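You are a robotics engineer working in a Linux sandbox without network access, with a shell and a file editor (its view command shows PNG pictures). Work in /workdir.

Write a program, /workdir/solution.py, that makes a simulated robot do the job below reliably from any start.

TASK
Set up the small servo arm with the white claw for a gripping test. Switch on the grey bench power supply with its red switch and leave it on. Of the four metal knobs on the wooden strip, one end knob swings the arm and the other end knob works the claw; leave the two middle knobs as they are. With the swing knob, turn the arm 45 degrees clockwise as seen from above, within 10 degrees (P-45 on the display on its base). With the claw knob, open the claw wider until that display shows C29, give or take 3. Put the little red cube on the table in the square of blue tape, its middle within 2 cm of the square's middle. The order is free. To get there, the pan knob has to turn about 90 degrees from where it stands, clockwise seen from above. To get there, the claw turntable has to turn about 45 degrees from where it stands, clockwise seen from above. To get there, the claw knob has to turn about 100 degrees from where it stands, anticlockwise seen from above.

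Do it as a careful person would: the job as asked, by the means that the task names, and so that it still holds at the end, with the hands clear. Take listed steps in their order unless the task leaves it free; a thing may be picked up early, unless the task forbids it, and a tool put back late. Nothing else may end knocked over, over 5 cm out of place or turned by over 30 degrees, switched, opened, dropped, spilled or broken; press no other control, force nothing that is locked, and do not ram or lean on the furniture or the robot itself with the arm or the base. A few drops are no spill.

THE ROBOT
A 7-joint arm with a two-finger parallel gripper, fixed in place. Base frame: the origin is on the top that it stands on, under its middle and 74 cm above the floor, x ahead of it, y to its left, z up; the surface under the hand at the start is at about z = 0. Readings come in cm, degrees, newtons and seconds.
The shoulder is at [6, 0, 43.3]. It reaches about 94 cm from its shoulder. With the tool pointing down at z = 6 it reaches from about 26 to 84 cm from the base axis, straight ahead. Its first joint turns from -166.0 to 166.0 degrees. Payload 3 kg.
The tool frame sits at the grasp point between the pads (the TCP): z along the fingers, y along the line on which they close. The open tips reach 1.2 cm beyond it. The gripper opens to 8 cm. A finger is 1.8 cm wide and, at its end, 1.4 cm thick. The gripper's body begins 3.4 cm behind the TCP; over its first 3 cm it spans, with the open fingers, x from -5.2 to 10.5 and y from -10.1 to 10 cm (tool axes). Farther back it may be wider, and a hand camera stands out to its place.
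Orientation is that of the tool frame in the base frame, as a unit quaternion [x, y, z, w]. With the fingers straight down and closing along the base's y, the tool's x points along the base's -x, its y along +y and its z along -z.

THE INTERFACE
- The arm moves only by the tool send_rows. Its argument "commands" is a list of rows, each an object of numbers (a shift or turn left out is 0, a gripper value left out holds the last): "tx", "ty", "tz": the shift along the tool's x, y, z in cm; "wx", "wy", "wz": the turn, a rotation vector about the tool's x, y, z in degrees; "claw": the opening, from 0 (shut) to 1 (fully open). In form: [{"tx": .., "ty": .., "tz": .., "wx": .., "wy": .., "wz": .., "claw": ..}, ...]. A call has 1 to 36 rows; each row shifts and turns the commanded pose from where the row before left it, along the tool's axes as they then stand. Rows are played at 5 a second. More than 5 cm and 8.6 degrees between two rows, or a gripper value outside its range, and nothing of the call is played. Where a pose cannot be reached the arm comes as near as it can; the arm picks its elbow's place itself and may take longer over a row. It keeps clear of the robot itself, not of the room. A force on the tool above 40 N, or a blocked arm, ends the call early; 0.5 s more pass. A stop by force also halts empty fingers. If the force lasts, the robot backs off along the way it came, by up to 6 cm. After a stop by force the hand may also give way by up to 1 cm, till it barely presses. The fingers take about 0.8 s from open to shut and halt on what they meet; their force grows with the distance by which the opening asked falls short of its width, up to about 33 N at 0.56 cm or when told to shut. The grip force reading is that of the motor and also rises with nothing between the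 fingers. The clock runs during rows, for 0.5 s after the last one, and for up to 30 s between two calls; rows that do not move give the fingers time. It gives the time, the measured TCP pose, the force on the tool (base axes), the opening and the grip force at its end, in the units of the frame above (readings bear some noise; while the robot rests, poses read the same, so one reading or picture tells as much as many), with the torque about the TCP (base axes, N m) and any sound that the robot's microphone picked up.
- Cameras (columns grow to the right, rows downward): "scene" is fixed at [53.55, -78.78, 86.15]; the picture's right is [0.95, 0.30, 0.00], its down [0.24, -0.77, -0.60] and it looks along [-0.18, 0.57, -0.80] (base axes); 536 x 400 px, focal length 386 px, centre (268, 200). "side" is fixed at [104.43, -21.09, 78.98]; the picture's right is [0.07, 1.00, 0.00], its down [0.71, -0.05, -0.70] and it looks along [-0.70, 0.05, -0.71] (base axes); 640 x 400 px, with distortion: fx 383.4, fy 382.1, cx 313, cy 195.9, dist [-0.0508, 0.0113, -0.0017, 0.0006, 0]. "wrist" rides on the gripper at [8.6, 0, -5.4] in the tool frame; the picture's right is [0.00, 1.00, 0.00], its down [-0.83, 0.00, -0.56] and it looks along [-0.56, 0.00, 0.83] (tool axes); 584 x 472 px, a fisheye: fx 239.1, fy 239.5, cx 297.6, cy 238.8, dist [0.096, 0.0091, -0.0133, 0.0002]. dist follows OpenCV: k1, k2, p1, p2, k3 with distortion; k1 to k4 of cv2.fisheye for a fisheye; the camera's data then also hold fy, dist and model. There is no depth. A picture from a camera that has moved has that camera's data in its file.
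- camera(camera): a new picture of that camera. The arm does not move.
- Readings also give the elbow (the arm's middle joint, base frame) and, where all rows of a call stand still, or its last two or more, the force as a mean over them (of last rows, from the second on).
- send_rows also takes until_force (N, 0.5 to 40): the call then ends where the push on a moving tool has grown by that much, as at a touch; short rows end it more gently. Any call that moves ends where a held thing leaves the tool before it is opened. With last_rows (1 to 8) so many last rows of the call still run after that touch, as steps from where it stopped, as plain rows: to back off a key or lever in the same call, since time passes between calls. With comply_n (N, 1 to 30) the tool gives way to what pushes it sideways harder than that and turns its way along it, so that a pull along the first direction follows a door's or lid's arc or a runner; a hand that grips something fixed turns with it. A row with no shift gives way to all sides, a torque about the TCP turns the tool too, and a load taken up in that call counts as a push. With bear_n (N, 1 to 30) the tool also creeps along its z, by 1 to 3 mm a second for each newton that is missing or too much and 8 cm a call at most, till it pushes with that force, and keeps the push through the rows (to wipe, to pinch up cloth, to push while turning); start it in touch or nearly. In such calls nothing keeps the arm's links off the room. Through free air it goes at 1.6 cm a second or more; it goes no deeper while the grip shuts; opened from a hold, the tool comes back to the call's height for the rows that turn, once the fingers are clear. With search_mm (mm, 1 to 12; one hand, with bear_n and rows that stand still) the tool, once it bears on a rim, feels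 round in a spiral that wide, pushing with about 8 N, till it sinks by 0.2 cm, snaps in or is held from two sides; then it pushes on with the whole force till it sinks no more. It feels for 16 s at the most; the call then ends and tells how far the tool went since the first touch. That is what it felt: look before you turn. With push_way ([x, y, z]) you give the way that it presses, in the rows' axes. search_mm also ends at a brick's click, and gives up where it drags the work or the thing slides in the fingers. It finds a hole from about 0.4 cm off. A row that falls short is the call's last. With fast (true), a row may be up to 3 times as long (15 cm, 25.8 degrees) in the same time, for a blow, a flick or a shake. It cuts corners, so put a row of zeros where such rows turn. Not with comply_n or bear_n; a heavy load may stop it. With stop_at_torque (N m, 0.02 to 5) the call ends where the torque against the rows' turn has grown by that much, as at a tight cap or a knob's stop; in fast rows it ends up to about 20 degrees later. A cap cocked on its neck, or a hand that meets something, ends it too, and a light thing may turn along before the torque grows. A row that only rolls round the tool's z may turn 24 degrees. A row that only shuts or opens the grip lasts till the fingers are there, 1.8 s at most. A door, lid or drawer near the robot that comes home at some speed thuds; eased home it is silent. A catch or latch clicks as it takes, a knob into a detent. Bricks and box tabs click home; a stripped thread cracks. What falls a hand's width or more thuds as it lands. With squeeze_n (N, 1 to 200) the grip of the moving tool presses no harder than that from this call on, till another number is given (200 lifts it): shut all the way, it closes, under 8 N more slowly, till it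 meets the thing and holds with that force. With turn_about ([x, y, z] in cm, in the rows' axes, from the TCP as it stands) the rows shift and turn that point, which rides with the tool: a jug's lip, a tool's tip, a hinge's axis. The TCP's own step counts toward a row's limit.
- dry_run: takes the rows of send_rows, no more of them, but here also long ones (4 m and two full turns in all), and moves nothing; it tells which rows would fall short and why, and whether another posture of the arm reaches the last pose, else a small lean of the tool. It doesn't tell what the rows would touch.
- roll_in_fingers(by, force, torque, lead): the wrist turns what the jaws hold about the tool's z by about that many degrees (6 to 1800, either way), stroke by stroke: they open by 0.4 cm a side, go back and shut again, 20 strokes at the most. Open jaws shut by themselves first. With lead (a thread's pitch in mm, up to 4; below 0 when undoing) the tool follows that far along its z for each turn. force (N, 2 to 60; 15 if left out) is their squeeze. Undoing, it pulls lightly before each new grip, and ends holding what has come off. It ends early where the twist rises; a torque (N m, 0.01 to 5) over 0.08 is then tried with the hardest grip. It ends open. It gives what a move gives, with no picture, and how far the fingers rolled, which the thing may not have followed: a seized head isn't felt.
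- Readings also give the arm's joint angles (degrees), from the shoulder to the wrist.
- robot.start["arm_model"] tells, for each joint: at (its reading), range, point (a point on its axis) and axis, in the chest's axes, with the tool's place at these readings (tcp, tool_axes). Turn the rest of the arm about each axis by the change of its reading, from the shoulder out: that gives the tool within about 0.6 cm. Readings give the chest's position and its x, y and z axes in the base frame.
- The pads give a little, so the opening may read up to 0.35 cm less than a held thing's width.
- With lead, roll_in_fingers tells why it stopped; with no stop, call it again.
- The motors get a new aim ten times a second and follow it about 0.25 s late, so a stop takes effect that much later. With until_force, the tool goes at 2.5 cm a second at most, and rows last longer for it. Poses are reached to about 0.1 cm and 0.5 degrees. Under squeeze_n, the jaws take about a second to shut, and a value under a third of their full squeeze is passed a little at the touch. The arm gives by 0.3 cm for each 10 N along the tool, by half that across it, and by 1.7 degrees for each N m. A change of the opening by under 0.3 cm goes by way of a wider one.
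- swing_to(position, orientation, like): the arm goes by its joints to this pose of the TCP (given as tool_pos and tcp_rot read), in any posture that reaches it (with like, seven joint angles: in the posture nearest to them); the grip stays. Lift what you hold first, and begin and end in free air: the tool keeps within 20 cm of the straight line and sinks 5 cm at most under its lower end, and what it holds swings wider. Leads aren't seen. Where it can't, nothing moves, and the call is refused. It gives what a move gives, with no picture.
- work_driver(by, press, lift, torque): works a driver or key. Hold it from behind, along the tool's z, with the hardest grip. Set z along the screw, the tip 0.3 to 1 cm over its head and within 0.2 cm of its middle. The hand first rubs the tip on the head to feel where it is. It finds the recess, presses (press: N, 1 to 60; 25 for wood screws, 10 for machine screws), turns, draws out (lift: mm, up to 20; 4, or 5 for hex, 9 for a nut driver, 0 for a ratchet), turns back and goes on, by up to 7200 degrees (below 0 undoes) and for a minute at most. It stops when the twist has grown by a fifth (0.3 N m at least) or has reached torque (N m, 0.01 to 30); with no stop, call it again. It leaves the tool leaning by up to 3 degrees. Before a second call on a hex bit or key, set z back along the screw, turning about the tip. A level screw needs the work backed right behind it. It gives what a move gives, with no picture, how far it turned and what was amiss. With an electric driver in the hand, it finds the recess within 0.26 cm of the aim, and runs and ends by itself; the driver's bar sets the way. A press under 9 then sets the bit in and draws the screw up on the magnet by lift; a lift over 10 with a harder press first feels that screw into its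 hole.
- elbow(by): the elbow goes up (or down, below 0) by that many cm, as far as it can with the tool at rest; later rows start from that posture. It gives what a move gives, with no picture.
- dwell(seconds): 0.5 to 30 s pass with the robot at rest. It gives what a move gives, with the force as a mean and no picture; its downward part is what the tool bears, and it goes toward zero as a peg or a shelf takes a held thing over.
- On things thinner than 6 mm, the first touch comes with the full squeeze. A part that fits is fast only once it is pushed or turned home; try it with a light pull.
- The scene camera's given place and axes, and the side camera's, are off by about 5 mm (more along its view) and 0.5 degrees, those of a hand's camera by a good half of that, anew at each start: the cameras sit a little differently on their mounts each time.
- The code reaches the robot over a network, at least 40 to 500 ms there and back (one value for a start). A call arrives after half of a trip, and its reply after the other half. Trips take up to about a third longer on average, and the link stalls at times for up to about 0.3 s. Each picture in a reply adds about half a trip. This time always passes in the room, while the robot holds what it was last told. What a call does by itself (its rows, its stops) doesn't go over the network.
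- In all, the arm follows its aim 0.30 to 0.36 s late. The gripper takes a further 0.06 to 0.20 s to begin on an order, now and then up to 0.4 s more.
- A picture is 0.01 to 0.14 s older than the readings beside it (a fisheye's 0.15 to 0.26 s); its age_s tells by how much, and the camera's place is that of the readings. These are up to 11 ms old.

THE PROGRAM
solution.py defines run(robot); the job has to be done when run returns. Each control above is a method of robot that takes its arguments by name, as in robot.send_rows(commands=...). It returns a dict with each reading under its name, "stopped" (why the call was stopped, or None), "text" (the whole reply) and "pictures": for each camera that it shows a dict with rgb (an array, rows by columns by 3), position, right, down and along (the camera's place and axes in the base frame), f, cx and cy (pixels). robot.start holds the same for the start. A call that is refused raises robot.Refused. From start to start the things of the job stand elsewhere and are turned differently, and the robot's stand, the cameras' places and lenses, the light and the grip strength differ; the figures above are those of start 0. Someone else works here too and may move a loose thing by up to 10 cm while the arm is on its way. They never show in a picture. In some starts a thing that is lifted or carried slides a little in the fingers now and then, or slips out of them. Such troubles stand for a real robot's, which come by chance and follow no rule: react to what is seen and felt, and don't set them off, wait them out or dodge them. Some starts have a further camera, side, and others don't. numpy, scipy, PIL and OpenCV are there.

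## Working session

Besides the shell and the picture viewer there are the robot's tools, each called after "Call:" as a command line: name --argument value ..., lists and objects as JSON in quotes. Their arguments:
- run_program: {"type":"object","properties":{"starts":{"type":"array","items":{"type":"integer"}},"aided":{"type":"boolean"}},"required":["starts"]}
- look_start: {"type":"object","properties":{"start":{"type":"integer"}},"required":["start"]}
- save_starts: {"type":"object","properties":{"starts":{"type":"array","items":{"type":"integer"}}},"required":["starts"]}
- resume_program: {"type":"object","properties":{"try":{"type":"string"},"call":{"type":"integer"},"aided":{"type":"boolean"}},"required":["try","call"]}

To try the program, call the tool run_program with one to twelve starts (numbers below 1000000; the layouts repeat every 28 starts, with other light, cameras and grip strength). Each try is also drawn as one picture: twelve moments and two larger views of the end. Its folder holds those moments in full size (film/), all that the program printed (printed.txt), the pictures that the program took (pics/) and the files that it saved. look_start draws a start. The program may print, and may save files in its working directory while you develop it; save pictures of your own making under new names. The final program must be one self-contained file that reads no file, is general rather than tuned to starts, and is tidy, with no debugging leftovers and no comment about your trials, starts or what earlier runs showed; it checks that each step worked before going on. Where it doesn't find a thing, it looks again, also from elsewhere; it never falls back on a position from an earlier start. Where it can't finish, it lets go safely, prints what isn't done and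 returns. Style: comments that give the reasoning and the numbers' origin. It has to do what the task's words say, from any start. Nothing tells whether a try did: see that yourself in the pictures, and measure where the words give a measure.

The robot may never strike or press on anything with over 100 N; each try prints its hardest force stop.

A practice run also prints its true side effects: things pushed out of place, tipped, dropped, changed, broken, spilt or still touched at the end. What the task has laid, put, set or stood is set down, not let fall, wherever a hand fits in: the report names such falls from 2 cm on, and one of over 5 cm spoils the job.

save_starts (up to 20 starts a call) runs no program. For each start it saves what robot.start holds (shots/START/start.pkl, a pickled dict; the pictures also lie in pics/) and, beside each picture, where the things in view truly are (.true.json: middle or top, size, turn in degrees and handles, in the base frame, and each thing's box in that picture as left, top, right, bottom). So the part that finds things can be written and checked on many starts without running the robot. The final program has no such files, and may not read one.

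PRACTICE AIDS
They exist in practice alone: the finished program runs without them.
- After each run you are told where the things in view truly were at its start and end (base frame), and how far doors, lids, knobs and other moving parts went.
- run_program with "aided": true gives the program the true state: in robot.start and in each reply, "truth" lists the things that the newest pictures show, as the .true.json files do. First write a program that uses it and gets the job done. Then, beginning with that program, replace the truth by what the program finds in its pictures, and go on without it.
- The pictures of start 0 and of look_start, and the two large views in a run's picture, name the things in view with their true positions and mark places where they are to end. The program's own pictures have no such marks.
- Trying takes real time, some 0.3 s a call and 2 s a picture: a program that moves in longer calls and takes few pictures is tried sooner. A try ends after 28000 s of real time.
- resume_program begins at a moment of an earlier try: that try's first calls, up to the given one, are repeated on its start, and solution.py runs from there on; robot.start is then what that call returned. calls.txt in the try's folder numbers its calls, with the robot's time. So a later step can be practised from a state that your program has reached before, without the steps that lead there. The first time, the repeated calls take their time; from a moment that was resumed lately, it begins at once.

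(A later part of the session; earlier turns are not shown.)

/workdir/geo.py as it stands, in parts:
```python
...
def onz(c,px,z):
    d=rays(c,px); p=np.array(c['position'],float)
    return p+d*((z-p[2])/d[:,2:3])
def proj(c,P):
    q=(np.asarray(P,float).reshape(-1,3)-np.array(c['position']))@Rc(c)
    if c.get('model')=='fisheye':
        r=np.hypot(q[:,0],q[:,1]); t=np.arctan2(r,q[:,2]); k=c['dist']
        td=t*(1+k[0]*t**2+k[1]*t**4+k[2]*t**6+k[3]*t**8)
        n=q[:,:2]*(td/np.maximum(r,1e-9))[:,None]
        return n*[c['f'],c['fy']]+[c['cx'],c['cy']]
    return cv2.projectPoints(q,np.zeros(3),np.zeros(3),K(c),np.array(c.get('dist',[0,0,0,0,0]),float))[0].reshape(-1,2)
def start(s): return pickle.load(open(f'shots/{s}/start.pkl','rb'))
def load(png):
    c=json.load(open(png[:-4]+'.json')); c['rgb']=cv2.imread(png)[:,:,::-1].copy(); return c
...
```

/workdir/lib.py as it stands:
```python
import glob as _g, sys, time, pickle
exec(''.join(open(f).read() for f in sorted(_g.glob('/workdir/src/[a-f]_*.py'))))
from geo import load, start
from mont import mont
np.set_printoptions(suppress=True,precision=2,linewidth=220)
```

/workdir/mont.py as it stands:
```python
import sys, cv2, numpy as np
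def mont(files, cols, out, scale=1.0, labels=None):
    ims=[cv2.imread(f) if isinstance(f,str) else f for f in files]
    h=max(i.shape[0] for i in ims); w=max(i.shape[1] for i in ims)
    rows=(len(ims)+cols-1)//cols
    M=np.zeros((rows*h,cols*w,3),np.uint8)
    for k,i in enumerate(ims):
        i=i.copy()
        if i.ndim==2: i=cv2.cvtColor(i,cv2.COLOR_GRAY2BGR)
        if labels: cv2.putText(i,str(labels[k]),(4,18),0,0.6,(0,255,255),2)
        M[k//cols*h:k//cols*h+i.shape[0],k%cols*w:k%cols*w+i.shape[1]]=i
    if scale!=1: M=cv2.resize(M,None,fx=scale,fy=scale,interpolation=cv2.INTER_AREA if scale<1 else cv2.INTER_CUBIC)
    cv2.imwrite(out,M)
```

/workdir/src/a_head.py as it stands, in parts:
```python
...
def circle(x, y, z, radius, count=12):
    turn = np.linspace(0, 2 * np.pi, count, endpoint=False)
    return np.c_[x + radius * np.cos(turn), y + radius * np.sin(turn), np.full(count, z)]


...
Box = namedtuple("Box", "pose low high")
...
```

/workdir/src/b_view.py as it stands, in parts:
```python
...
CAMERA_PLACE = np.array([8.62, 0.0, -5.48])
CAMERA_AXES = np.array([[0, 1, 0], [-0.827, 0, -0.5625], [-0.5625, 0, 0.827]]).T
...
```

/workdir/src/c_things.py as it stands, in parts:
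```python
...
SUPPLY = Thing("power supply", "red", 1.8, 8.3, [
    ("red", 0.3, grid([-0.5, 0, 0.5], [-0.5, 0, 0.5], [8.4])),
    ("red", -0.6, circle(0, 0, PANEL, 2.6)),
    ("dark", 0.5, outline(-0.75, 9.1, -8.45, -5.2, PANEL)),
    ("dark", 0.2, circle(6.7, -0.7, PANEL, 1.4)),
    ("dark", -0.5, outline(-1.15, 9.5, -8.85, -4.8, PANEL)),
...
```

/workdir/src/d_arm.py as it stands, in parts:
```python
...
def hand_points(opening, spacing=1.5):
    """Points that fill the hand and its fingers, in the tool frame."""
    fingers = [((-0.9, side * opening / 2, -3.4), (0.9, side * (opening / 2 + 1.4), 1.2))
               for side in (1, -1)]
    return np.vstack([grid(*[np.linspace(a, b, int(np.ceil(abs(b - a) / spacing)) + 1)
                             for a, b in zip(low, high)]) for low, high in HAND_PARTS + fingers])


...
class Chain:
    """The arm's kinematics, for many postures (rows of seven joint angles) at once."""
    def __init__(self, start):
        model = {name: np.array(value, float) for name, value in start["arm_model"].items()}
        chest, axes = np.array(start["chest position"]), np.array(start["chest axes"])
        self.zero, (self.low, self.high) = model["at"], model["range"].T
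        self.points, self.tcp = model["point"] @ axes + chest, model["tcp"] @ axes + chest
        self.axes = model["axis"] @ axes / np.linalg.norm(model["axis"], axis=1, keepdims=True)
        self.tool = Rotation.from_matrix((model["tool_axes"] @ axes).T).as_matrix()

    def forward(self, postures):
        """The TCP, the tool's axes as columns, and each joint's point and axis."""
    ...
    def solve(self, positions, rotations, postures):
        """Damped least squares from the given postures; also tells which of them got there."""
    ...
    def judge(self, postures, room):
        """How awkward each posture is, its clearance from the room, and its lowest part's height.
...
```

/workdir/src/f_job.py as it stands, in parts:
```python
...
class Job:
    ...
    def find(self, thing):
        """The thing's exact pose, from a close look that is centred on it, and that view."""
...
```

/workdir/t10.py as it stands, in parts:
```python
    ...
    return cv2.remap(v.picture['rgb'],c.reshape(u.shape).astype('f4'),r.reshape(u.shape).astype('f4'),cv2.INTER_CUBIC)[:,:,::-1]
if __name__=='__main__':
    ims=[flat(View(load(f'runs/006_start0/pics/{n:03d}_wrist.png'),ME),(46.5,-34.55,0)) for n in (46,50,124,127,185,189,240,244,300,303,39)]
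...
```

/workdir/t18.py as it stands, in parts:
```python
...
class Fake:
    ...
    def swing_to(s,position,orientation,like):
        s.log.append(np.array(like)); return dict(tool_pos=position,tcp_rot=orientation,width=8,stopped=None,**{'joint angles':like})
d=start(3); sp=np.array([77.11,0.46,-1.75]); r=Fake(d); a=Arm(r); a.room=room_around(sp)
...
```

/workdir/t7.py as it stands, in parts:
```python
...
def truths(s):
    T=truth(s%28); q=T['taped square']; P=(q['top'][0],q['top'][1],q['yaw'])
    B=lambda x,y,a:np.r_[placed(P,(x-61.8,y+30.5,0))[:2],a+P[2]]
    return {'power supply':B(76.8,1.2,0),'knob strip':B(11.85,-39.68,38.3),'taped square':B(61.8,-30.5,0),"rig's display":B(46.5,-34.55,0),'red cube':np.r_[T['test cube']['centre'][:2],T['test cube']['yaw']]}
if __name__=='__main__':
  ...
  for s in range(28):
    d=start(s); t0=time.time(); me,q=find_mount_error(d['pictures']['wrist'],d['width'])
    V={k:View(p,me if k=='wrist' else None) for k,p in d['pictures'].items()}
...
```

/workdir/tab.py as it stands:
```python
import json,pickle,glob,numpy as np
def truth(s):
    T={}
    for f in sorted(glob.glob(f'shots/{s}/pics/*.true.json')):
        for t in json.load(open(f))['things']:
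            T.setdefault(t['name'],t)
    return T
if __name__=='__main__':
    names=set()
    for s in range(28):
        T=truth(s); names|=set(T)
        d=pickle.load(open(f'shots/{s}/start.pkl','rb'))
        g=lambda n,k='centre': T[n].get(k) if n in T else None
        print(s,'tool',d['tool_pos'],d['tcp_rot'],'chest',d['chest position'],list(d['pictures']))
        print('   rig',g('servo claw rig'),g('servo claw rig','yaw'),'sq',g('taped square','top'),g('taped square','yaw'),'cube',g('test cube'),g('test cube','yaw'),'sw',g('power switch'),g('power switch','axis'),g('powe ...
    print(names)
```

```bash
cd /workdir && cat geo.py | head -40; cat > t19.py <<'E'
from lib import *
from t7 import truths
import json
d=start(31)
def pic(n):
    j=json.load(open(f'runs/009_start31/pics/{n}.json')); j['rgb']=cv2.imread(f'runs/009_start31/pics/{n}.png')[...,::-1].copy(); return j
class Fake:
    class Refused(Exception): pass
    def __init__(s,d): s.start=d; s.log=[np.array(d['joint angles'])]; s.n=iter(['002_wrist','003_scene','004_side'])
    def dwell(s,seconds): return d
    def camera(s,camera): return {'pictures':{camera:pic(next(s.n))}}
    def swing_to(s,position,orientation,like):
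        s.log.append(np.array(like)); return dict(tool_pos=position,tcp_rot=orientation,width=8,stopped=None,**{'joint angles':like})
r=Fake(d); j=Job(r); a=j.arm
try: j.find(SUPPLY)
except (StopIteration,RuntimeError) as e: pass
t=truths(3)['power supply']
true=[Box(t,(-28.9,-0.2,45),(200,50,47)),Box(t,(-200,18,0),(200,50,200))]
L=np.array(r.log); print(L.round(), a.chain.forward(L)[0].round(1)); print(a.room)
for x,y in zip(L,L[1:]): print(a.chain.judge(np.linspace(x,y,12),true)[1], a.chain.judge(np.linspace(x,y,12),a.room)[1])
print(a.chain.forward(np.linspace(L[0],L[1],12))[0].round(1))
p=pic('007_wrist'); ax=np.array([p[n] for n in ('right','down','along')]).T@CAMERA_AXES.T
tcp=np.array(p['position'])-ax@CAMERA_PLACE; print(tcp, ax)
E
python3 t19.py
```

```text
import numpy as np, cv2, json, pickle
def K(c): return np.array([[c['f'],0,c['cx']],[0,c.get('fy',c['f']),c['cy']],[0,0,1.]])
def Rc(c): return np.array([c['right'],c['down'],c['along']],float).T
def rays(c,px):
    px=np.asarray(px,float).reshape(-1,1,2)
    if c.get('model')=='fisheye': n=cv2.fisheye.undistortPoints(px,K(c),np.array(c['dist'],float))
    else: n=cv2.undistortPoints(px,K(c),np.array(c.get('dist',[0,0,0,0,0]),float))
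    n=n.reshape(-1,2); d=np.c_[n,np.ones(len(n))]@Rc(c).T
    return d/np.linalg.norm(d,axis=1,keepdims=True)
def onz(c,px,z):
    d=rays(c,px); p=np.array(c['position'],float)
    return p+d*((z-p[2])/d[:,2:3])
def proj(c,P):
    q=(np.asarray(P,float).reshape(-1,3)-np.array(c['position']))@Rc(c)
    if c.get('model')=='fisheye':
        r=np.hypot(q[:,0],q[:,1]); t=np.arctan2(r,q[:,2]); k=c['dist']
        td=t*(1+k[0]*t**2+k[1]*t**4+k[2]*t**6+k[3]*t**8)
        n=q[:,:2]*(td/np.maximum(r,1e-9))[:,None]
        return n*[c['f'],c['fy']]+[c['cx'],c['cy']]
    return cv2.projectPoints(q,np.zeros(3),np.zeros(3),K(c),np.array(c.get('dist',[0,0,0,0,0]),float))[0].reshape(-1,2)
def start(s): return pickle.load(open(f'shots/{s}/start.pkl','rb'))
def load(png):
    c=json.load(open(png[:-4]+'.json')); c['rgb']=cv2.imread(png)[:,:,::-1].copy(); return c
def ortho(c,centre,yaw,w,h,ppc,z):
    """bird's eye view: columns along yaw, rows along yaw-90"""
    a=np.radians(yaw); ex=np.array([np.cos(a),np.sin(a),0]); ey=np.array([np.sin(a),-np.cos(a),0])
    u,v=np.meshgrid((np.arange(int(w*ppc))+.5)/ppc-w/2,(np.arange(int(h*ppc))+.5)/ppc-h/2)
    P=np.array([centre[0],centre[1],z])+u[...,None]*ex+v[...,None]*ey
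    m=proj(c,P).reshape(*u.shape,2).astype(np.float32)
    return cv2.remap(c['rgb'],m[...,0],m[...,1],cv2.INTER_CUBIC)
[[-17.  -9.  -0. 156.   0.  34. -17.]
 [-23.  18.   9. 124.   2.  39. -57.]
 [-29.  46.  18.  92.   3.  45. -97.]] [[ 44.2 -11.6  27.8]
 [ 60.6 -13.   24.9]
 [ 73.7 -13.4  18. ]]
[Box(pose=array([77.11,  0.46, -1.75]), low=(-200, 17.5, 0), high=(200, 50, 200)), Box(pose=array([77.11,  0.46, -1.75]), low=(-29.5, -1.2, 44), high=(200, 50, 48))]
[7.66 7.67 7.74 7.31 6.75 6.35 6.14 6.12 6.29 6.55 6.66 6.8 ] [6.45 6.46 6.52 6.38 5.81 5.42 5.23 5.25 5.44 5.52 5.58 5.72]
[ 6.8   6.97  7.18  7.43  7.72  8.07  8.45  8.76  9.08  9.48  9.95 10.48] [5.72 5.9  6.11 6.37 6.68 7.01 7.32 7.6  7.96 8.39 8.87 9.38]
[[ 44.2 -11.6  27.8]
 [ 45.7 -11.9  27.8]
 [ 47.3 -12.2  27.7]
 [ 48.8 -12.4  27.6]
 [ 50.3 -12.6  27.4]
 [ 51.9 -12.7  27.2]
 [ 53.4 -12.8  26.9]
 [ 54.9 -12.9  26.6]
 [ 56.3 -12.9  26.2]
 [ 57.8 -13.   25.8]
 [ 59.2 -13.   25.4]
 [ 60.6 -13.   24.9]]
[ 52.   -13.49  27.41] [[-0.95 -0.32 -0.01]
 [-0.32  0.95  0.01]
 [ 0.01  0.01 -1.  ]]
```

```bash
cd /workdir && cat > t20.py <<'E'
from lib import *
from geo import proj
d=start(31); ch=Chain(d)
def balls(q):
    tcp, tool, points, axes = ch.forward(q[None])
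    shoulder, upper, elbow, wrist = np.swapaxes(points, 0, 1)[1:5]
    hinge, forearm, sideways = np.swapaxes(axes, 0, 1)[3:6]
    bend, fingers = wrist - 28.4 * forearm, tool[..., 2]
    links = [(shoulder, upper, 7), (elbow - 5 * hinge, elbow + 5 * hinge, 6),
             (elbow, bend, 6.5), (bend, wrist, 6),
             (wrist - 18 * forearm - 6 * sideways, wrist - 8 * sideways, 5),
             (tcp - 10 * fingers, tcp - 25.5 * fingers, 5)]
    print([(a.round(1),b.round(1)) for a,b,r in links])
    return [(p,r) for a,b,r in links for p in np.linspace(a[0],b[0],6)]
ims=[]
R=np.array([[-0.947,-0.322,-0.01],[-0.322,0.947,0.01],[0.01,0.01,-1]]); R=Rotation.from_matrix(R).as_matrix()
q,ok=ch.solve(np.array([52,-13.49,27.41]),R,np.array([[-19.7,3.3,4,141.5,.9,36.3,-35]])); print(q,ok)
for n,qq in (('003_scene',np.array(d['joint angles'])),('008_scene',q[0]),('004_side',np.array(d['joint angles'])),('009_side',q[0])):
    c=load(f'runs/009_start31/pics/{n}.png'); im=cv2.resize(c['rgb'][:,:,::-1],None,fx=2,fy=2,interpolation=cv2.INTER_CUBIC)
    for p,r in balls(qq):
        u=proj(c,p)[0]*2; dist=(p-c['position'])@np.array(c['along'])
        cv2.circle(im,tuple(u.astype(int)),int(2*r*c['f']/dist),(0,160,0),1)
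    for z in (45,47):
        P=proj(c,[(120,1,z),(47.9,1,z),(47.9,19,z)])*2
        cv2.polylines(im,[P.astype(int)],False,(0,0,255),1)
    ims.append(im[:400,400:1040] if 'scene' in n else im[:400,500:1140])
cv2.imwrite('v/a.png',np.vstack([np.hstack(ims[:2]),np.hstack(ims[2:])]))
E
python3 t20.py
```

```text
[[-20.02   3.4    3.62 140.45   0.09  36.92 -35.25]] [ True]
[(array([[ 6. , -0. , 43.3]]), array([[ 1. ,  1.5, 74.5]])), (array([[ 7.4, -5.7, 75.8]]), array([[10.3,  3.9, 75.8]])), (array([[ 8.8, -0.9, 75.8]]), array([[20.7, -4.5, 72.1]])), (array([[20.7, -4.5, 72.1]]), array([[35.8, -9.1, 48.5]])), (array([[ 24.5, -11.9,  63.4]]), array([[ 33.5, -16.7,  48.5]])), (array([[ 44.2, -11.6,  37.8]]), array([[ 44.2, -11.6,  53.3]]))]
[(array([[ 6. , -0. , 43.3]]), array([[ 7.7, -0.6, 74.8]])), (array([[14.2, -7.8, 74.3]]), array([[17.1,  1.8, 74.4]])), (array([[15.6, -3. , 74.3]]), array([[27.7, -6.5, 71.2]])), (array([[27.7, -6.5, 71.2]]), array([[ 43.8, -11.2,  48.2]])), (array([[ 31.9, -14. ,  62.7]]), array([[ 41.5, -18.8,  48.2]])), (array([[ 52.1, -13.6,  37.4]]), array([[ 52.3, -13.7,  52.9]]))]
[(array([[ 6. , -0. , 43.3]]), array([[ 1. ,  1.5, 74.5]])), (array([[ 7.4, -5.7, 75.8]]), array([[10.3,  3.9, 75.8]])), (array([[ 8.8, -0.9, 75.8]]), array([[20.7, -4.5, 72.1]])), (array([[20.7, -4.5, 72.1]]), array([[35.8, -9.1, 48.5]])), (array([[ 24.5, -11.9,  63.4]]), array([[ 33.5, -16.7,  48.5]])), (array([[ 44.2, -11.6,  37.8]]), array([[ 44.2, -11.6,  53.3]]))]
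[(array([[ 6. , -0. , 43.3]]), array([[ 7.7, -0.6, 74.8]])), (array([[14.2, -7.8, 74.3]]), array([[17.1,  1.8, 74.4]])), (array([[15.6, -3. , 74.3]]), array([[27.7, -6.5, 71.2]])), (array([[27.7, -6.5, 71.2]]), array([[ 43.8, -11.2,  48.2]])), (array([[ 31.9, -14. ,  62.7]]), array([[ 41.5, -18.8,  48.2]])), (array([[ 52.1, -13.6,  37.4]]), array([[ 52.3, -13.7,  52.9]]))]
```

View /workdir/v/a.png

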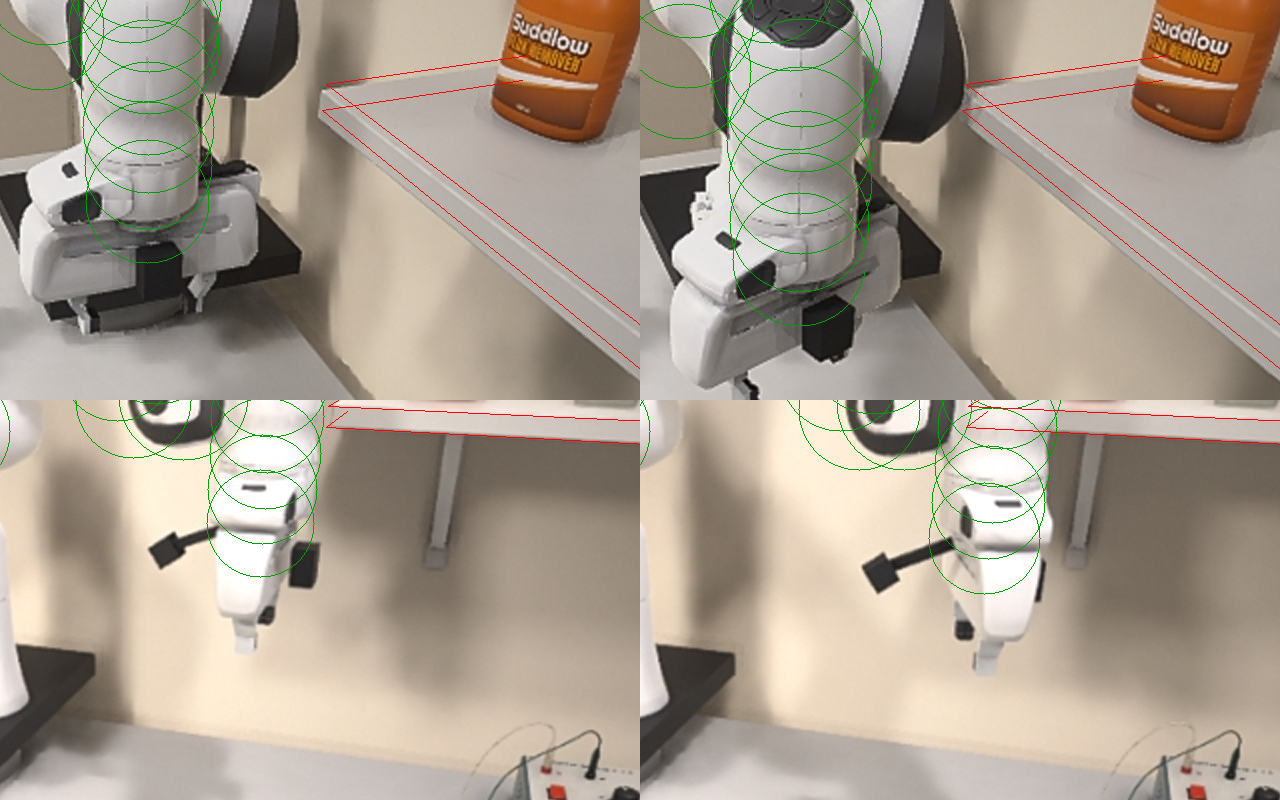

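```bash
cd /workdir && sed -i 's/(wrist - 18 \* forearm - 6 \* sideways, wrist - 8 \* sideways, 5)/(wrist - 18 * forearm + 6 * sideways, wrist + 8 * sideways, 5)/' src/d_arm.py && cat > t21.py <<'E'
from lib import *
from geo import proj
def balls(ch,q):
    tcp, tool, points, axes = ch.forward(q[None])
    shoulder, upper, elbow, wrist = np.swapaxes(points, 0, 1)[1:5]
    hinge, forearm, sideways = np.swapaxes(axes, 0, 1)[3:6]
    bend, fingers = wrist - 28.4 * forearm, tool[..., 2]
    links = [(shoulder, upper, 7), (elbow - 5 * hinge, elbow + 5 * hinge, 6),
             (elbow, bend, 6.5), (bend, wrist, 6),
             (wrist - 18 * forearm + 6 * sideways, wrist + 8 * sideways, 5),
             (tcp - 10 * fingers, tcp - 25.5 * fingers, 5)]
    return [(p,r) for a,b,r in links for p in np.linspace(a[0],b[0],4)], tcp[0]+hand_points(8,21)@tool[0].T
def draw(c,ch,q):
    im=c['rgb'][:,:,::-1].copy()
    B,H=balls(ch,q)
    for p,r in B:
        u=proj(c,p)[0]; dist=(p-c['position'])@np.array(c['along'])
        if dist>10: cv2.circle(im,tuple(u.astype(int)),int(r*c['f']/dist),(0,160,0),1)
    for u in proj(c,H): cv2.circle(im,tuple(u.astype(int)),2,(0,0,255),-1)
    return im
if __name__=='__main__':
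    for s in range(28):
        d=start(s); print(s, np.round(d['joint angles']), np.round(d['tool_pos']), np.round(d['arm_model']['axis'][5],1))
    ims=[]
    for s in (0,1,6,12,20,23):
        d=start(s); ch=Chain(d)
        ims.append(draw(d['pictures']['scene'],ch,np.array(d['joint angles']))[:400,:520])
    cv2.imwrite('v/a.png',np.vstack([np.hstack(ims[:3]),np.hstack(ims[3:])]))
E
python3 t21.py
```

```text
0 [-62.   9.  46. 144. -13.  30.  -6.] [ 51. -12.  24.] [0.1 1.  0. ]
1 [-52.   3.  -2. 147.   0.  30. -54.] [ 33. -37.  25.] [ 0.8  0.6 -0. ]
2 [-12. -15.  -0. 164.  -0.  31. -12.] [40. -7. 27.] [0.2 1.  0. ]
3 [  8. -24.   2. 162.   1.  42.   9.] [41.  6. 32.] [-0.2  1.   0. ]
4 [-57.  -7.  -2. 145.  -0.  42. -58.] [ 30. -38.  32.] [0.9 0.5 0. ]
5 [-54.   4.  -2. 143.   0.  32. -56.] [ 32. -39.  25.] [0.8 0.6 0. ]
6 [ 56. -16.  51. 166.  27.  27.  82.] [-0. 34. 24.] [-1.   0.1  0. ]
7 [-41.  -8.  -2. 147.  -0.  40. -42.] [ 38. -30.  31.] [0.7 0.7 0. ]
8 [-69.   1.  -1. 143.   0.  36. -70.] [ 22. -44.  28.] [0.9 0.3 0. ]
9 [-66.   0.  -0. 152.   0.  28. -66.] [ 23. -39.  24.] [0.9 0.4 0. ]
10 [  9. -12.   2. 165.   1.  27.  10.] [41.  7. 25.] [-0.2  1.   0. ]
11 [  6. -21.   2. 164.   1.  38.   7.] [41.  5. 30.] [-0.1  1.   0. ]
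12 [ 22. -10. -36. 150. -10.  39.  -5.] [48. -9. 30.] [ 0.1  1.  -0. ]
13 [-56.  -6.  -1. 146.  -0.  40. -57.] [ 31. -38.  31.] [0.8 0.5 0. ]
14 [  9. -14.   1. 167.   1.  27.  10.] [40.  6. 25.] [-0.2  1.   0. ]
15 [-71.   2.  -2. 140.   0.  38. -72.] [ 21. -46.  29.] [1.  0.3 0. ]
16 [-66.   5.  -0. 146.   0.  29. -67.] [ 24. -42.  24.] [0.9 0.4 0. ]
17 [-86.  -7.  -1. 153.  -0.  35. -86.] [  9. -41.  28.] [1.  0.1 0. ]
18 [-12.   0.  -0. 152.   0.  28. -12.] [48. -9. 24.] [0.2 1.  0. ]
19 [-74.   2.   0. 144.   0.  35. -74.] [ 18. -45.  27.] [1.  0.3 0. ]
20 [ -5.   5.  -2. 152.   0.  24.  -6.] [48. -5. 22.] [0.1 1.  0. ]
21 [ 79.  -5.  13. 154.   2.  31.  90.] [ 5. 41. 26.] [-1. -0.  0.]
22 [-56.  -6.  -1. 145.  -0.  41. -58.] [ 30. -38.  31.] [0.8 0.5 0. ]
23 [ -5. -13.   0. 165.   0.  28.  -5.] [41. -3. 25.] [0.1 1.  0. ]
24 [ 74.  -9.  19. 154.   5.  35.  88.] [ 5. 41. 28.] [-1.  0.  0.]
25 [-70.   8.  -1. 147.   0.  26. -71.] [ 21. -43.  22.] [0.9 0.3 0. ]
26 [-31.   5.  -2. 143.   0.  32. -34.] [ 45. -26.  25.] [0.6 0.8 0. ]
27 [-25.  10.   3. 137.  -1.  33. -21.] [ 53. -18.  24.] [0.4 0.9 0. ]
```

View /workdir/v/a.png

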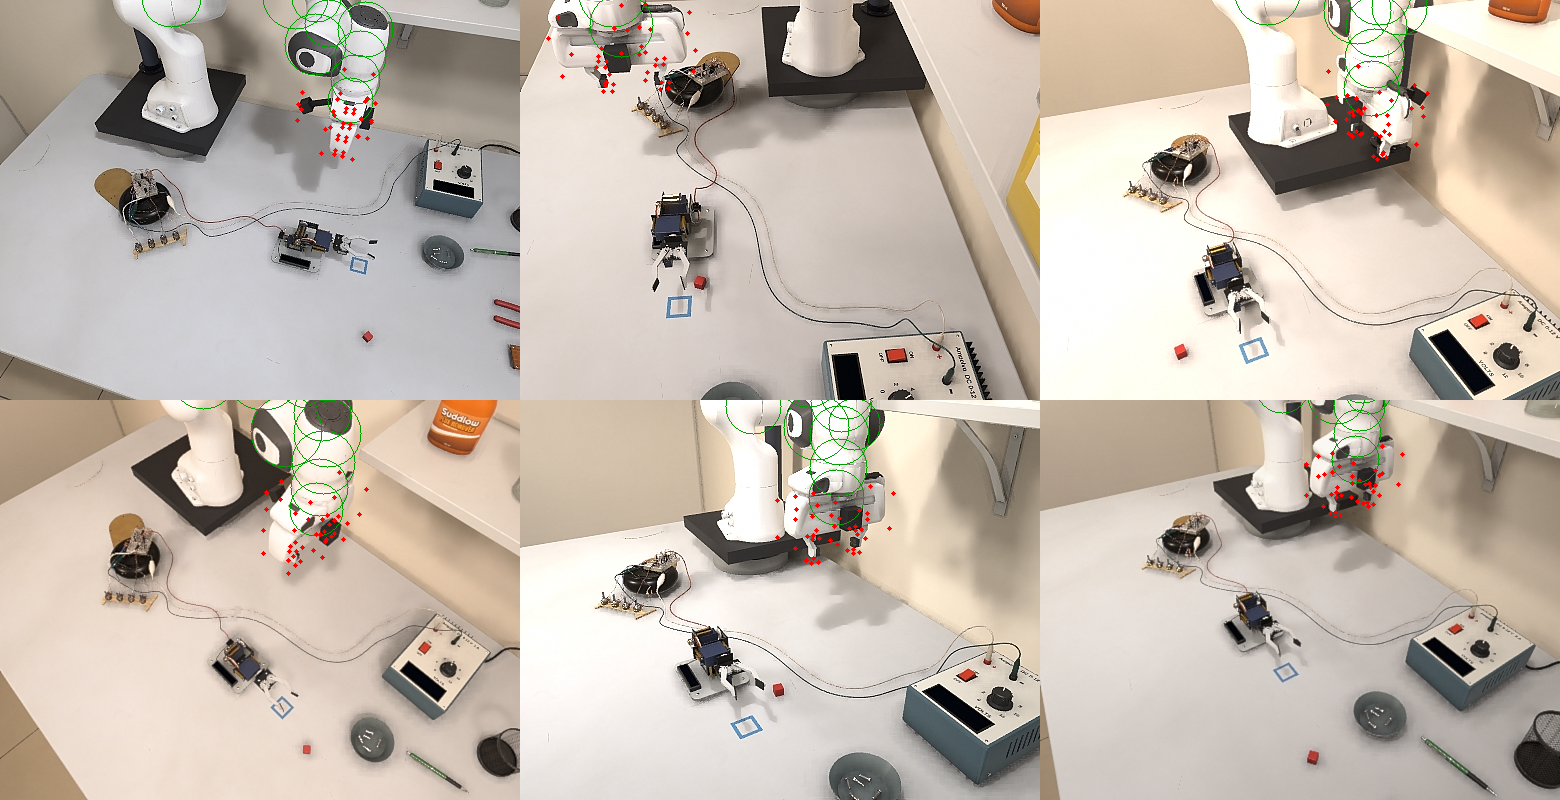

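```bash
cd /workdir && ls runs/009_start31/pics runs/009_start42/pics runs/009_start38/pics| grep -E "(scene|side).png|:" | tr '\n' ' '; grep -n -B3 "matches .* 3 " runs/009_start31/trace.txt runs/009_start38/trace.txt runs/009_start42/trace.txt | grep -E "swing|feel|matches" | cut -c1-150
```

```text
runs/009_start31/pics: 000_scene.png 000_side.png 003_scene.png 004_side.png 008_scene.png 009_side.png 033_scene.png 034_side.png 048_scene.png 049_side.png 200_scene.png 201_side.png 208_scene.png 209_side.png runs/009_start38/pics: 000_scene.png 000_side.png 003_scene.png 004_side.png 029_scene.png 030_side.png 045_scene.png 046_side.png 054_scene.png 055_side.png 134_scene.png 135_side.png 143_scene.png 144_side.png runs/009_start42/pics: 000_scene.png 000_side.png 003_scene.png 004_side.png 027_scene.png 028_side.png 043_scene.png 044_side.png 052_scene.png 053_side.png 141_scene.png 142_side.png 150_scene.png 151_side.png runs/009_start31/trace.txt:1:  matches power supply 3 0.96[77.11  0.46 -1.75] 0.77[76.89  1.83  0.75] 0.75[76.88  0.85 -0.25]
runs/009_start31/trace.txt-2-!! swing Unfinished('the arm was stopped on its way (the arm was blocked; the commanded pose is now the measured one)')
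runs/009_start31/trace.txt:5:  matches power supply 3 0.95[76.89  0.37 -0.5 ] 0.78[76.89  1.83  0.75] 0.77[77.05  0.87  0.25]
runs/009_start31/trace.txt:25:  matches rig's display 3 1.41[ 46.56 -35.36  -2.  ] 1.23[ 46.49 -34.18  -1.25] 0.81[ 92.6  -17.48 189.75]
runs/009_start31/trace.txt-34-  matches rig's display 1 1.39[ 46.41 -34.87  -0.75]
runs/009_start31/trace.txt:37:  matches knob strip 3 0.70[ 11.91 -39.14  38.5 ] 0.70[ 11.91 -39.13  38.5 ] 0.70[ 11.91 -39.15  38.5 ]
runs/009_start31/trace.txt-170-  matches rig's display 1 1.38[ 46.36 -34.87  -0.5 ] 1.38[ 46.36 -34.87  -0.5 ]
runs/009_start31/trace.txt:173:  matches taped square 3 0.90[ 61.76 -31.17   0.62]
runs/009_start31/trace.txt-175-      swing True [-22.  38.  -7. 106.   8.  36.  26.] dq 0.8 [ 61.81 -31.17  16.01]
runs/009_start31/trace.txt-177-  matches taped square 1 1.00[ 61.87 -30.63  89.88]
runs/009_start31/trace.txt:178:  matches red cube 3 0.67[60.35 -9.44  0.12] 0.67[ 60.22 -10.91  54.38]
runs/009_start38/trace.txt:1:  matches power supply 3 0.92[77.61  2.03  0.  ] 0.74[76.81  0.58  0.25] 0.61[76.84  0.74  2.75]
runs/009_start38/trace.txt:21:  matches rig's display 3 1.46[ 47.53 -34.22  -0.25] 0.81[ 92.82 -17.38   9.75] 0.81[ 92.83 -17.36  10.  ]
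runs/009_start38/trace.txt-30-  matches rig's display 1 1.45[ 46.44 -34.82  -1.5 ]
runs/009_start38/trace.txt:33:  matches knob strip 3 
runs/009_start38/trace.txt-35-      swing True [-54.  11.  12. 142.  25.  31.  13.] dq 0.6 [ 41.7  -29.87  21.12]
runs/009_start38/trace.txt-36-      swing True [-45. -10.  19. 168.  16.  11. -16.] dq 0.5 [ 37.96 -18.04  24.08]
runs/009_start38/trace.txt:38:  matches knob strip 3 0.72[ 13.33 -39.42  38.75] 0.72[ 13.34 -39.41  38.5 ] 0.72[ 13.34 -39.41  38.5 ]
runs/009_start38/trace.txt-102-  matches rig's display 1 1.42[ 46.28 -34.82   0.  ]
runs/009_start38/trace.txt:105:  matches taped square 3 0.89[ 62.74 -29.86   0.62]
runs/009_start38/trace.txt-107-      swing True [-34.  39.   6. 106.  -6.  36.  36.] dq 2.4 [ 62.77 -29.83  15.97]
runs/009_start38/trace.txt-109-  matches taped square 1 0.99[ 61.78 -30.61   0.12]
runs/009_start38/trace.txt:110:  matches red cube 3 0.72[ 74.29 -31.06  50.88] 0.72[ 75.11 -30.12  23.62] 0.47[ 73.9  -31.47  32.5 ]
runs/009_start42/trace.txt:1:  matches power supply 3 0.95[77.06  0.28  0.5 ] 0.92[76.62  1.69  0.75]
runs/009_start42/trace.txt:20:  matches rig's display 3 1.49[ 46.33 -34.41  -0.5 ] 0.83[ 93.07 -17.17   9.  ] 0.83[ 93.1  -17.15   9.  ]
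runs/009_start42/trace.txt-29-  matches rig's display 1 1.37[ 46.31 -34.76  -0.75]
runs/009_start42/trace.txt:32:  matches knob strip 3 0.34[-51.78  49.93  37.  ] 0.34[-51.78  49.93  37.  ] 0.34[-30.58  71.42 251.25]
runs/009_start42/trace.txt-36-      swing True [-51.  12.   8. 142.  24.  31.  12.] dq 0.8 [ 40.81 -30.68  20.93]
runs/009_start42/trace.txt-37-      swing True [-43.  -9.  15. 168.  13.  11. -14.] dq 1.1 [ 37.51 -18.95  23.96]
runs/009_start42/trace.txt:39:  matches knob strip 3 0.55[ 11.92 -39.3   39.5 ] 0.55[ 11.93 -39.31  39.5 ] 0.55[ 11.93 -39.29  39.5 ]
runs/009_start42/trace.txt-110-  matches rig's display 1 1.36[ 46.41 -34.79  -0.25] 1.36[ 46.41 -34.79  -0.25]
runs/009_start42/trace.txt:113:  matches taped square 3 0.91[ 61.83 -31.32  89.75] 0.90[ 61.63 -30.12   0.62]
runs/009_start42/trace.txt-115-      swing True [-37.  39.   8. 106.  -8.  36.  36.] dq 0.8 [ 61.84 -31.24  15.96]
runs/009_start42/trace.txt-117-  matches taped square 1 1.00[ 61.83 -30.66  89.88]
runs/009_start42/trace.txt:118:  matches red cube 3 0.90[ 69.23 -15.38  29.25] 0.75[ 69.27 -16.05  21.  ] 0.65[ 68.98 -14.69  26.5 ]
```

```bash
cd /workdir && cat > t22.py <<'E'
from t21 import *
import re
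ch=Chain(start(31))
def before(run,line):
    L=open(f'runs/{run}/trace.txt').read().split('\n')[:line-1]
    for l in L[::-1]:
        if 'swing True' in l: return np.array(re.findall(r'\[([^\]]*)\]',l)[0].split(),float)
        if 'feel' in l: return np.array(re.findall(r'\[([^\]]*)\]',l)[2].split(),float)
ims=[]
for run,line,a,b in (('009_start31',25,'033','034'),('009_start31',37,'048','049'),('009_start31',178,'208','209'),('009_start38',21,'029','030')):
    q=before(run,line); print(q)
    ims.append(np.hstack([draw(load(f'runs/{run}/pics/{a}_scene.png'),ch,q)[:400,:520],draw(load(f'runs/{run}/pics/{b}_side.png'),ch,q)[:400,:600]]))
cv2.imwrite('v/a.png',np.vstack(ims[:3]))
# clearances with the flipped housing
t=np.array([76.8,1.2,0]); true=[Box(t,(-28.9,-0.2,45),(200,50,47)),Box(t,(-200,18,0),(200,50,200))]
Q=np.array([[-20,3.4,3.6,140.5,0,37,-35],[5,57,-24,102,27,24,49],[4,59,-23,100,28,23,49],[-7,53,-12,106,18,14,14],[-40,75,53,80,-47,51,-72],[-41,74,54,81,-46,52,-72],[-43,65,49,83,-34,53,-81],[-30,46,19,92,2,46,-98]],float)
print(ch.judge(Q,true)[1])
for s in range(28):
    from t7 import truths
    d=start(s); c=Chain(d); t=truths(s)['power supply']; true=[Box(t,(-28.9,-0.2,45),(200,50,47)),Box(t,(-200,18,0),(200,50,200))]
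    print(s,c.judge(np.array([d['joint angles']]),true)[1],end='; ')
E
python3 t22.py
```

```text
[-46.  53.  40.  91. -22.  48. -84.]
[-59.  48.   1. 109.  42.  43.  32.]
[-22.  38.  -7. 106.   8.  36.  26.]
[-44.  52.  37.  92. -18.  46. -84.]
[ 0.   -0.85 -0.96  4.12  4.31  3.79  3.2   5.18]
0 [1.44]; 1 [12.21]; 2 [3.76]; 3 [1.59]; 4 [9.01]; 5 [12.2]; 6 [-0.58]; 7 [9.51]; 8 [12.19]; 9 [12.19]; 10 [1.22]; 11 [2.16]; 12 [4.24]; 13 [9.69]; 14 [1.89]; 15 [12.21]; 16 [12.21]; 17 [8.15]; 18 [2.17]; 19 [12.19]; 20 [0.72]; 21 [0.49]; 22 [9.3]; 23 [-0.34]; 24 [0.75]; 25 [12.21]; 26 [9.93]; 27 [3.83]; 
```

View /workdir/v/a.png

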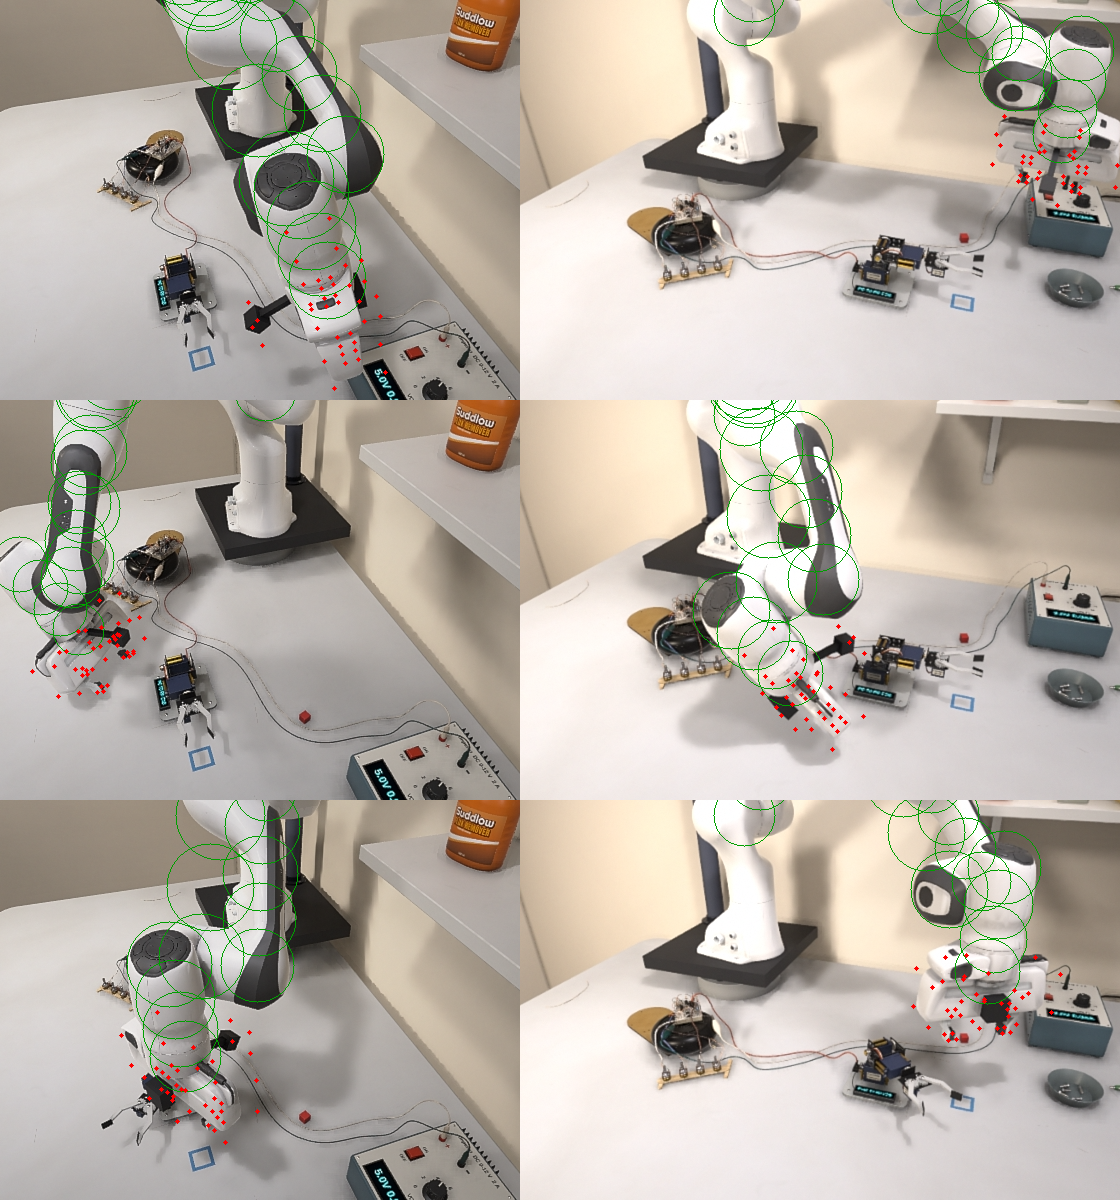

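```bash
cd /workdir && cat > t23.py <<'E'
from lib import *
import re
ch=Chain(start(31))
t=np.array([76.8,1.2,0]); true=[Box(t,(-28.9,-0.2,45),(200,50,47)),Box(t,(-200,18,0),(200,50,200))]
for run in sys.argv[1:]:
    prev=None
    for l in open(f'runs/{run}/trace.txt'):
        b=re.findall(r'\[([^\]]*)\]',l)
        if 'swing True' in l: prev=np.array(b[0].split(),float)
        elif ' roll ' in l or ' feel ' in l:
            q=np.array(b[1 if ' roll ' in l else 2].split(),float)
            if prev is not None and np.abs(q-prev).max()>4:
                tcp,tool,_,_=ch.forward(np.array([prev,q]))
                if tcp[1,0]>50 or ' roll ' in l:
                    p=prev[None]
                    S=Rotation.from_matrix(tool); rv=(S[0].inv()*S[1]).as_rotvec()
                    for u in np.linspace(0,1,6)[1:]:
                        p,_=ch.solve(tcp[0]+u*(tcp[1]-tcp[0]),(S[0]*Rotation.from_rotvec(u*rv)).as_matrix(),p)
                    print(tcp.round().astype(int).tolist(),'turn %4.0f'%np.degrees(rv[2]),prev.astype(int),q.astype(int),'drift',(q-p[0])[[0,2,4,6]].round(),ch.judge(np.array([prev,q,p[0]]),true)[1].round(1))
            prev=q
E
python3 t23.py 009_start31 009_start42 009_start38
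```

```text
[[16, -37, 4], [16, -36, 4]] turn  -96 [-33  43 -26 140  89  18  79] [-34  43 -25 140  89  17 -17] drift [ 0. -0.  0. -0.] [12.2 12.2 12.2]
[[16, -36, 4], [16, -37, 4]] turn  -18 [-36  42 -23 140  89  16  68] [-36  42 -23 140  89  15  50] drift [-0.  0. -0.  0.] [12.2 12.2 12.2]
[[8, -43, 4], [8, -43, 4]] turn   91 [-63  41 -13 136  64   9 -10] [-50  44 -25 134  76  17  74] drift [-1.  1. -1.  0.] [12.2 12.2 12.2]
[[8, -42, 4], [7, -43, 4]] turn    9 [-55  43 -20 135  73  14  72] [-54  43 -22 135  74  15  80] drift [ 0. -0.  0. -0.] [12.2 12.2 12.2]
[[60, -10, 16], [60, -11, 9]] turn    1 [-43  33  30 124 -32  31 -11] [-37  42  22 120 -36  25  -8] drift [ 1. -1.  2. -1.] [2.3 5.2 5.6]
[[60, -11, 9], [60, -10, 3]] turn   -0 [-37  42  22 120 -36  25  -8] [-32  50  17 116 -39  21  -5] drift [ 0. -0.  0. -0.] [5.2 6.4 6.5]
[[60, -11, 2], [61, -11, 5]] turn   -0 [-31  52  15 114 -40  19  -4] [-32  47  17 117 -38  21  -5] drift [ 0. -0.  1. -0.] [7.3 5.7 5.9]
[[61, -11, 5], [61, -20, 5]] turn   -0 [-32  47  17 117 -38  21  -5] [-43  51  20 110 -37  26 -17] drift [-1.  1. -1.  1.] [ 5.7 12.2 12.2]
[[61, -20, 5], [61, -20, 5]] turn   71 [-43  51  20 110 -37  26 -17] [-30  48   8 112 -16  22  40] drift [ 0. -0.  1. -0.] [12.2  8.6  8.7]
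[[61, -20, 5], [61, -21, 4]] turn   71 [-30  48   8 112 -16  22  40] [-16  48  -4 112   7  21  95] drift [-0.  0. -0.  0.] [8.6 5.1 5.1]
[[61, -21, 4], [62, -30, 5]] turn    0 [-16  48  -4 112   7  21  95] [-24  53  -4 100   8  28  87] drift [ 1. -1.  1. -1.] [ 5.1 11.6 11.9]
[[62, -30, 1], [62, -31, 16]] turn   -0 [-24  58  -4  97   8  25  86] [-22  38  -7 107   7  35  86] drift [ 1. -1.  1. -0.] [10.1 11.5 11.6]
[[16, -37, 4], [15, -37, 4]] turn  -95 [-88  38   0 142 -72   0 -68] [-102   39   12  140  -83    8 -157] drift [ 1. -0.  0. -0.] [12.2 12.2 12.2]
[[8, -43, 4], [8, -43, 4]] turn   90 [-104   39    7  138  -55    5 -173] [ -91   38    0  142  -19    0 -111] drift [-0.  0. -1.  1.] [12.2 12.2 12.2]
[[69, -16, 16], [69, -16, 8]] turn    0 [-30  39  15 109  -5  26 -44] [-28  49  13 105  -6  21 -44] drift [ 0. -0.  0. -0.] [4.6 5.5 5.5]
[[69, -16, 8], [70, -15, 4]] turn   -1 [-28  49  13 105  -6  21 -44] [-26  56  12 100  -7  18 -44] drift [-0.  0. -0.  0.] [5.5 6.1 6.1]
[[69, -15, 1], [69, -16, 5]] turn    1 [-26  59  11  99  -7  17 -44] [-27  54  12 102  -6  18 -44] drift [ 0. -0.  0. -0.] [7.7 6.2 6.2]
[[69, -16, 5], [66, -22, 5]] turn   -1 [-27  54  12 102  -6  18 -44] [-36  53  14 105  -7  18 -52] drift [-0.  0. -0.  0.] [ 6.2 11.4 11.4]
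[[66, -22, 5], [65, -23, 5]] turn   74 [-36  53  14 105  -7  18 -52] [ -7  53 -12 106  18  14  14] drift [ 0. -0.  0. -0.] [11.4  4.1  4.1]
[[65, -23, 5], [65, -23, 5]] turn   37 [ -7  53 -12 106  18  14  14] [  5  57 -24 102  27  24  49] drift [-0.  0. -1.  0.] [ 4.1 -0.9 -1. ]
[[66, -23, 3], [66, -24, 16]] turn    1 [  4  59 -23 100  28  23  49] [ 10  44 -31 108  23  31  51] drift [-0.  0. -0.  0.] [-1.  -0.7 -0.7]
[[65, -24, 16], [65, -24, 9]] turn    0 [-18  38  -4 106   4  36  54] [-19  47  -3 103   4  30  54] drift [-0.  0. -1.  0.] [6.9 7.  6.9]
[[65, -24, 9], [65, -23, 3]] turn    0 [-19  47  -3 103   4  30  54] [-19  55  -2  99   5  26  54] drift [ 0. -0.  0. -0.] [7.  7.8 7.9]
[[65, -24, 1], [65, -23, 4]] turn   -1 [-19  58  -3  97   5  26  54] [-18  53  -3 100   5  28  54] drift [ 0. -0.  0. -0.] [8.1 7.1 7.1]
[[65, -23, 4], [63, -26, 4]] turn   21 [-18  53  -3 100   5  28  54] [-18  53  -6 101  12  27  67] drift [ 0. -0.  0. -0.] [7.1 8.8 8.8]
[[63, -26, 4], [62, -30, 5]] turn   21 [-18  53  -6 101  12  27  67] [-18  53 -10 100  18  28  80] drift [ 0. -0.  0. -0.] [ 8.8  9.9 10. ]
[[62, -31, 2], [62, -31, 16]] turn    1 [-18  58 -10  97  18  26  80] [-14  39 -15 106  16  36  82] drift [ 1. -1.  1. -0.] [ 8.2 10.2 10.3]
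[[15, -37, 4], [15, -36, 4]] turn  -96 [-79  38  -7 145 -55  -5 -79] [ -97   39    7  141  -81    5 -156] drift [ 0. -0.  0. -0.] [12.2 12.2 12.2]
[[8, -43, 4], [9, -43, 4]] turn   91 [-103   39    6  138  -54    5 -174] [ -90   38    0  142  -17    0 -112] drift [-0.  0. -1.  1.] [12.2 12.2 12.2]
[[75, -31, 16], [75, -31, 9]] turn   -0 [-30  57   8  71  -9  52  38] [-29  65   7  67  -9  48  38] drift [ 0. -0.  0. -0.] [12.1 10.1 10.2]
[[75, -31, 9], [74, -31, 3]] turn    1 [-29  65   7  67  -9  48  38] [-28  74   6  59  -8  48  38] drift [ 0. -1.  1. -0.] [10.1  9.3  9.4]
[[74, -31, 2], [74, -32, 5]] turn    1 [-28  77   6  56  -8  48  37] [-29  72   6  60  -8  48  37] drift [-0.  0. -0.  0.] [9.4 9.8 9.8]
[[74, -32, 5], [68, -30, 5]] turn   31 [-29  72   6  60  -8  48  37] [-28  60   2  85  -2  35  64] drift [-1.  1. -1.  1.] [ 9.8 10.9 10.7]
[[68, -30, 5], [62, -30, 5]] turn   29 [-28  60   2  85  -2  35  64] [-24  52  -4 101   7  27  86] drift [ 1. -1.  1. -1.] [10.9 12.  12.2]
[[61, -31, 1], [62, -31, 16]] turn   -0 [-25  58  -4  97   8  26  86] [-22  38  -7 106   7  36  87] drift [ 1. -1.  1. -0.] [10.5 11.7 11.8]
```

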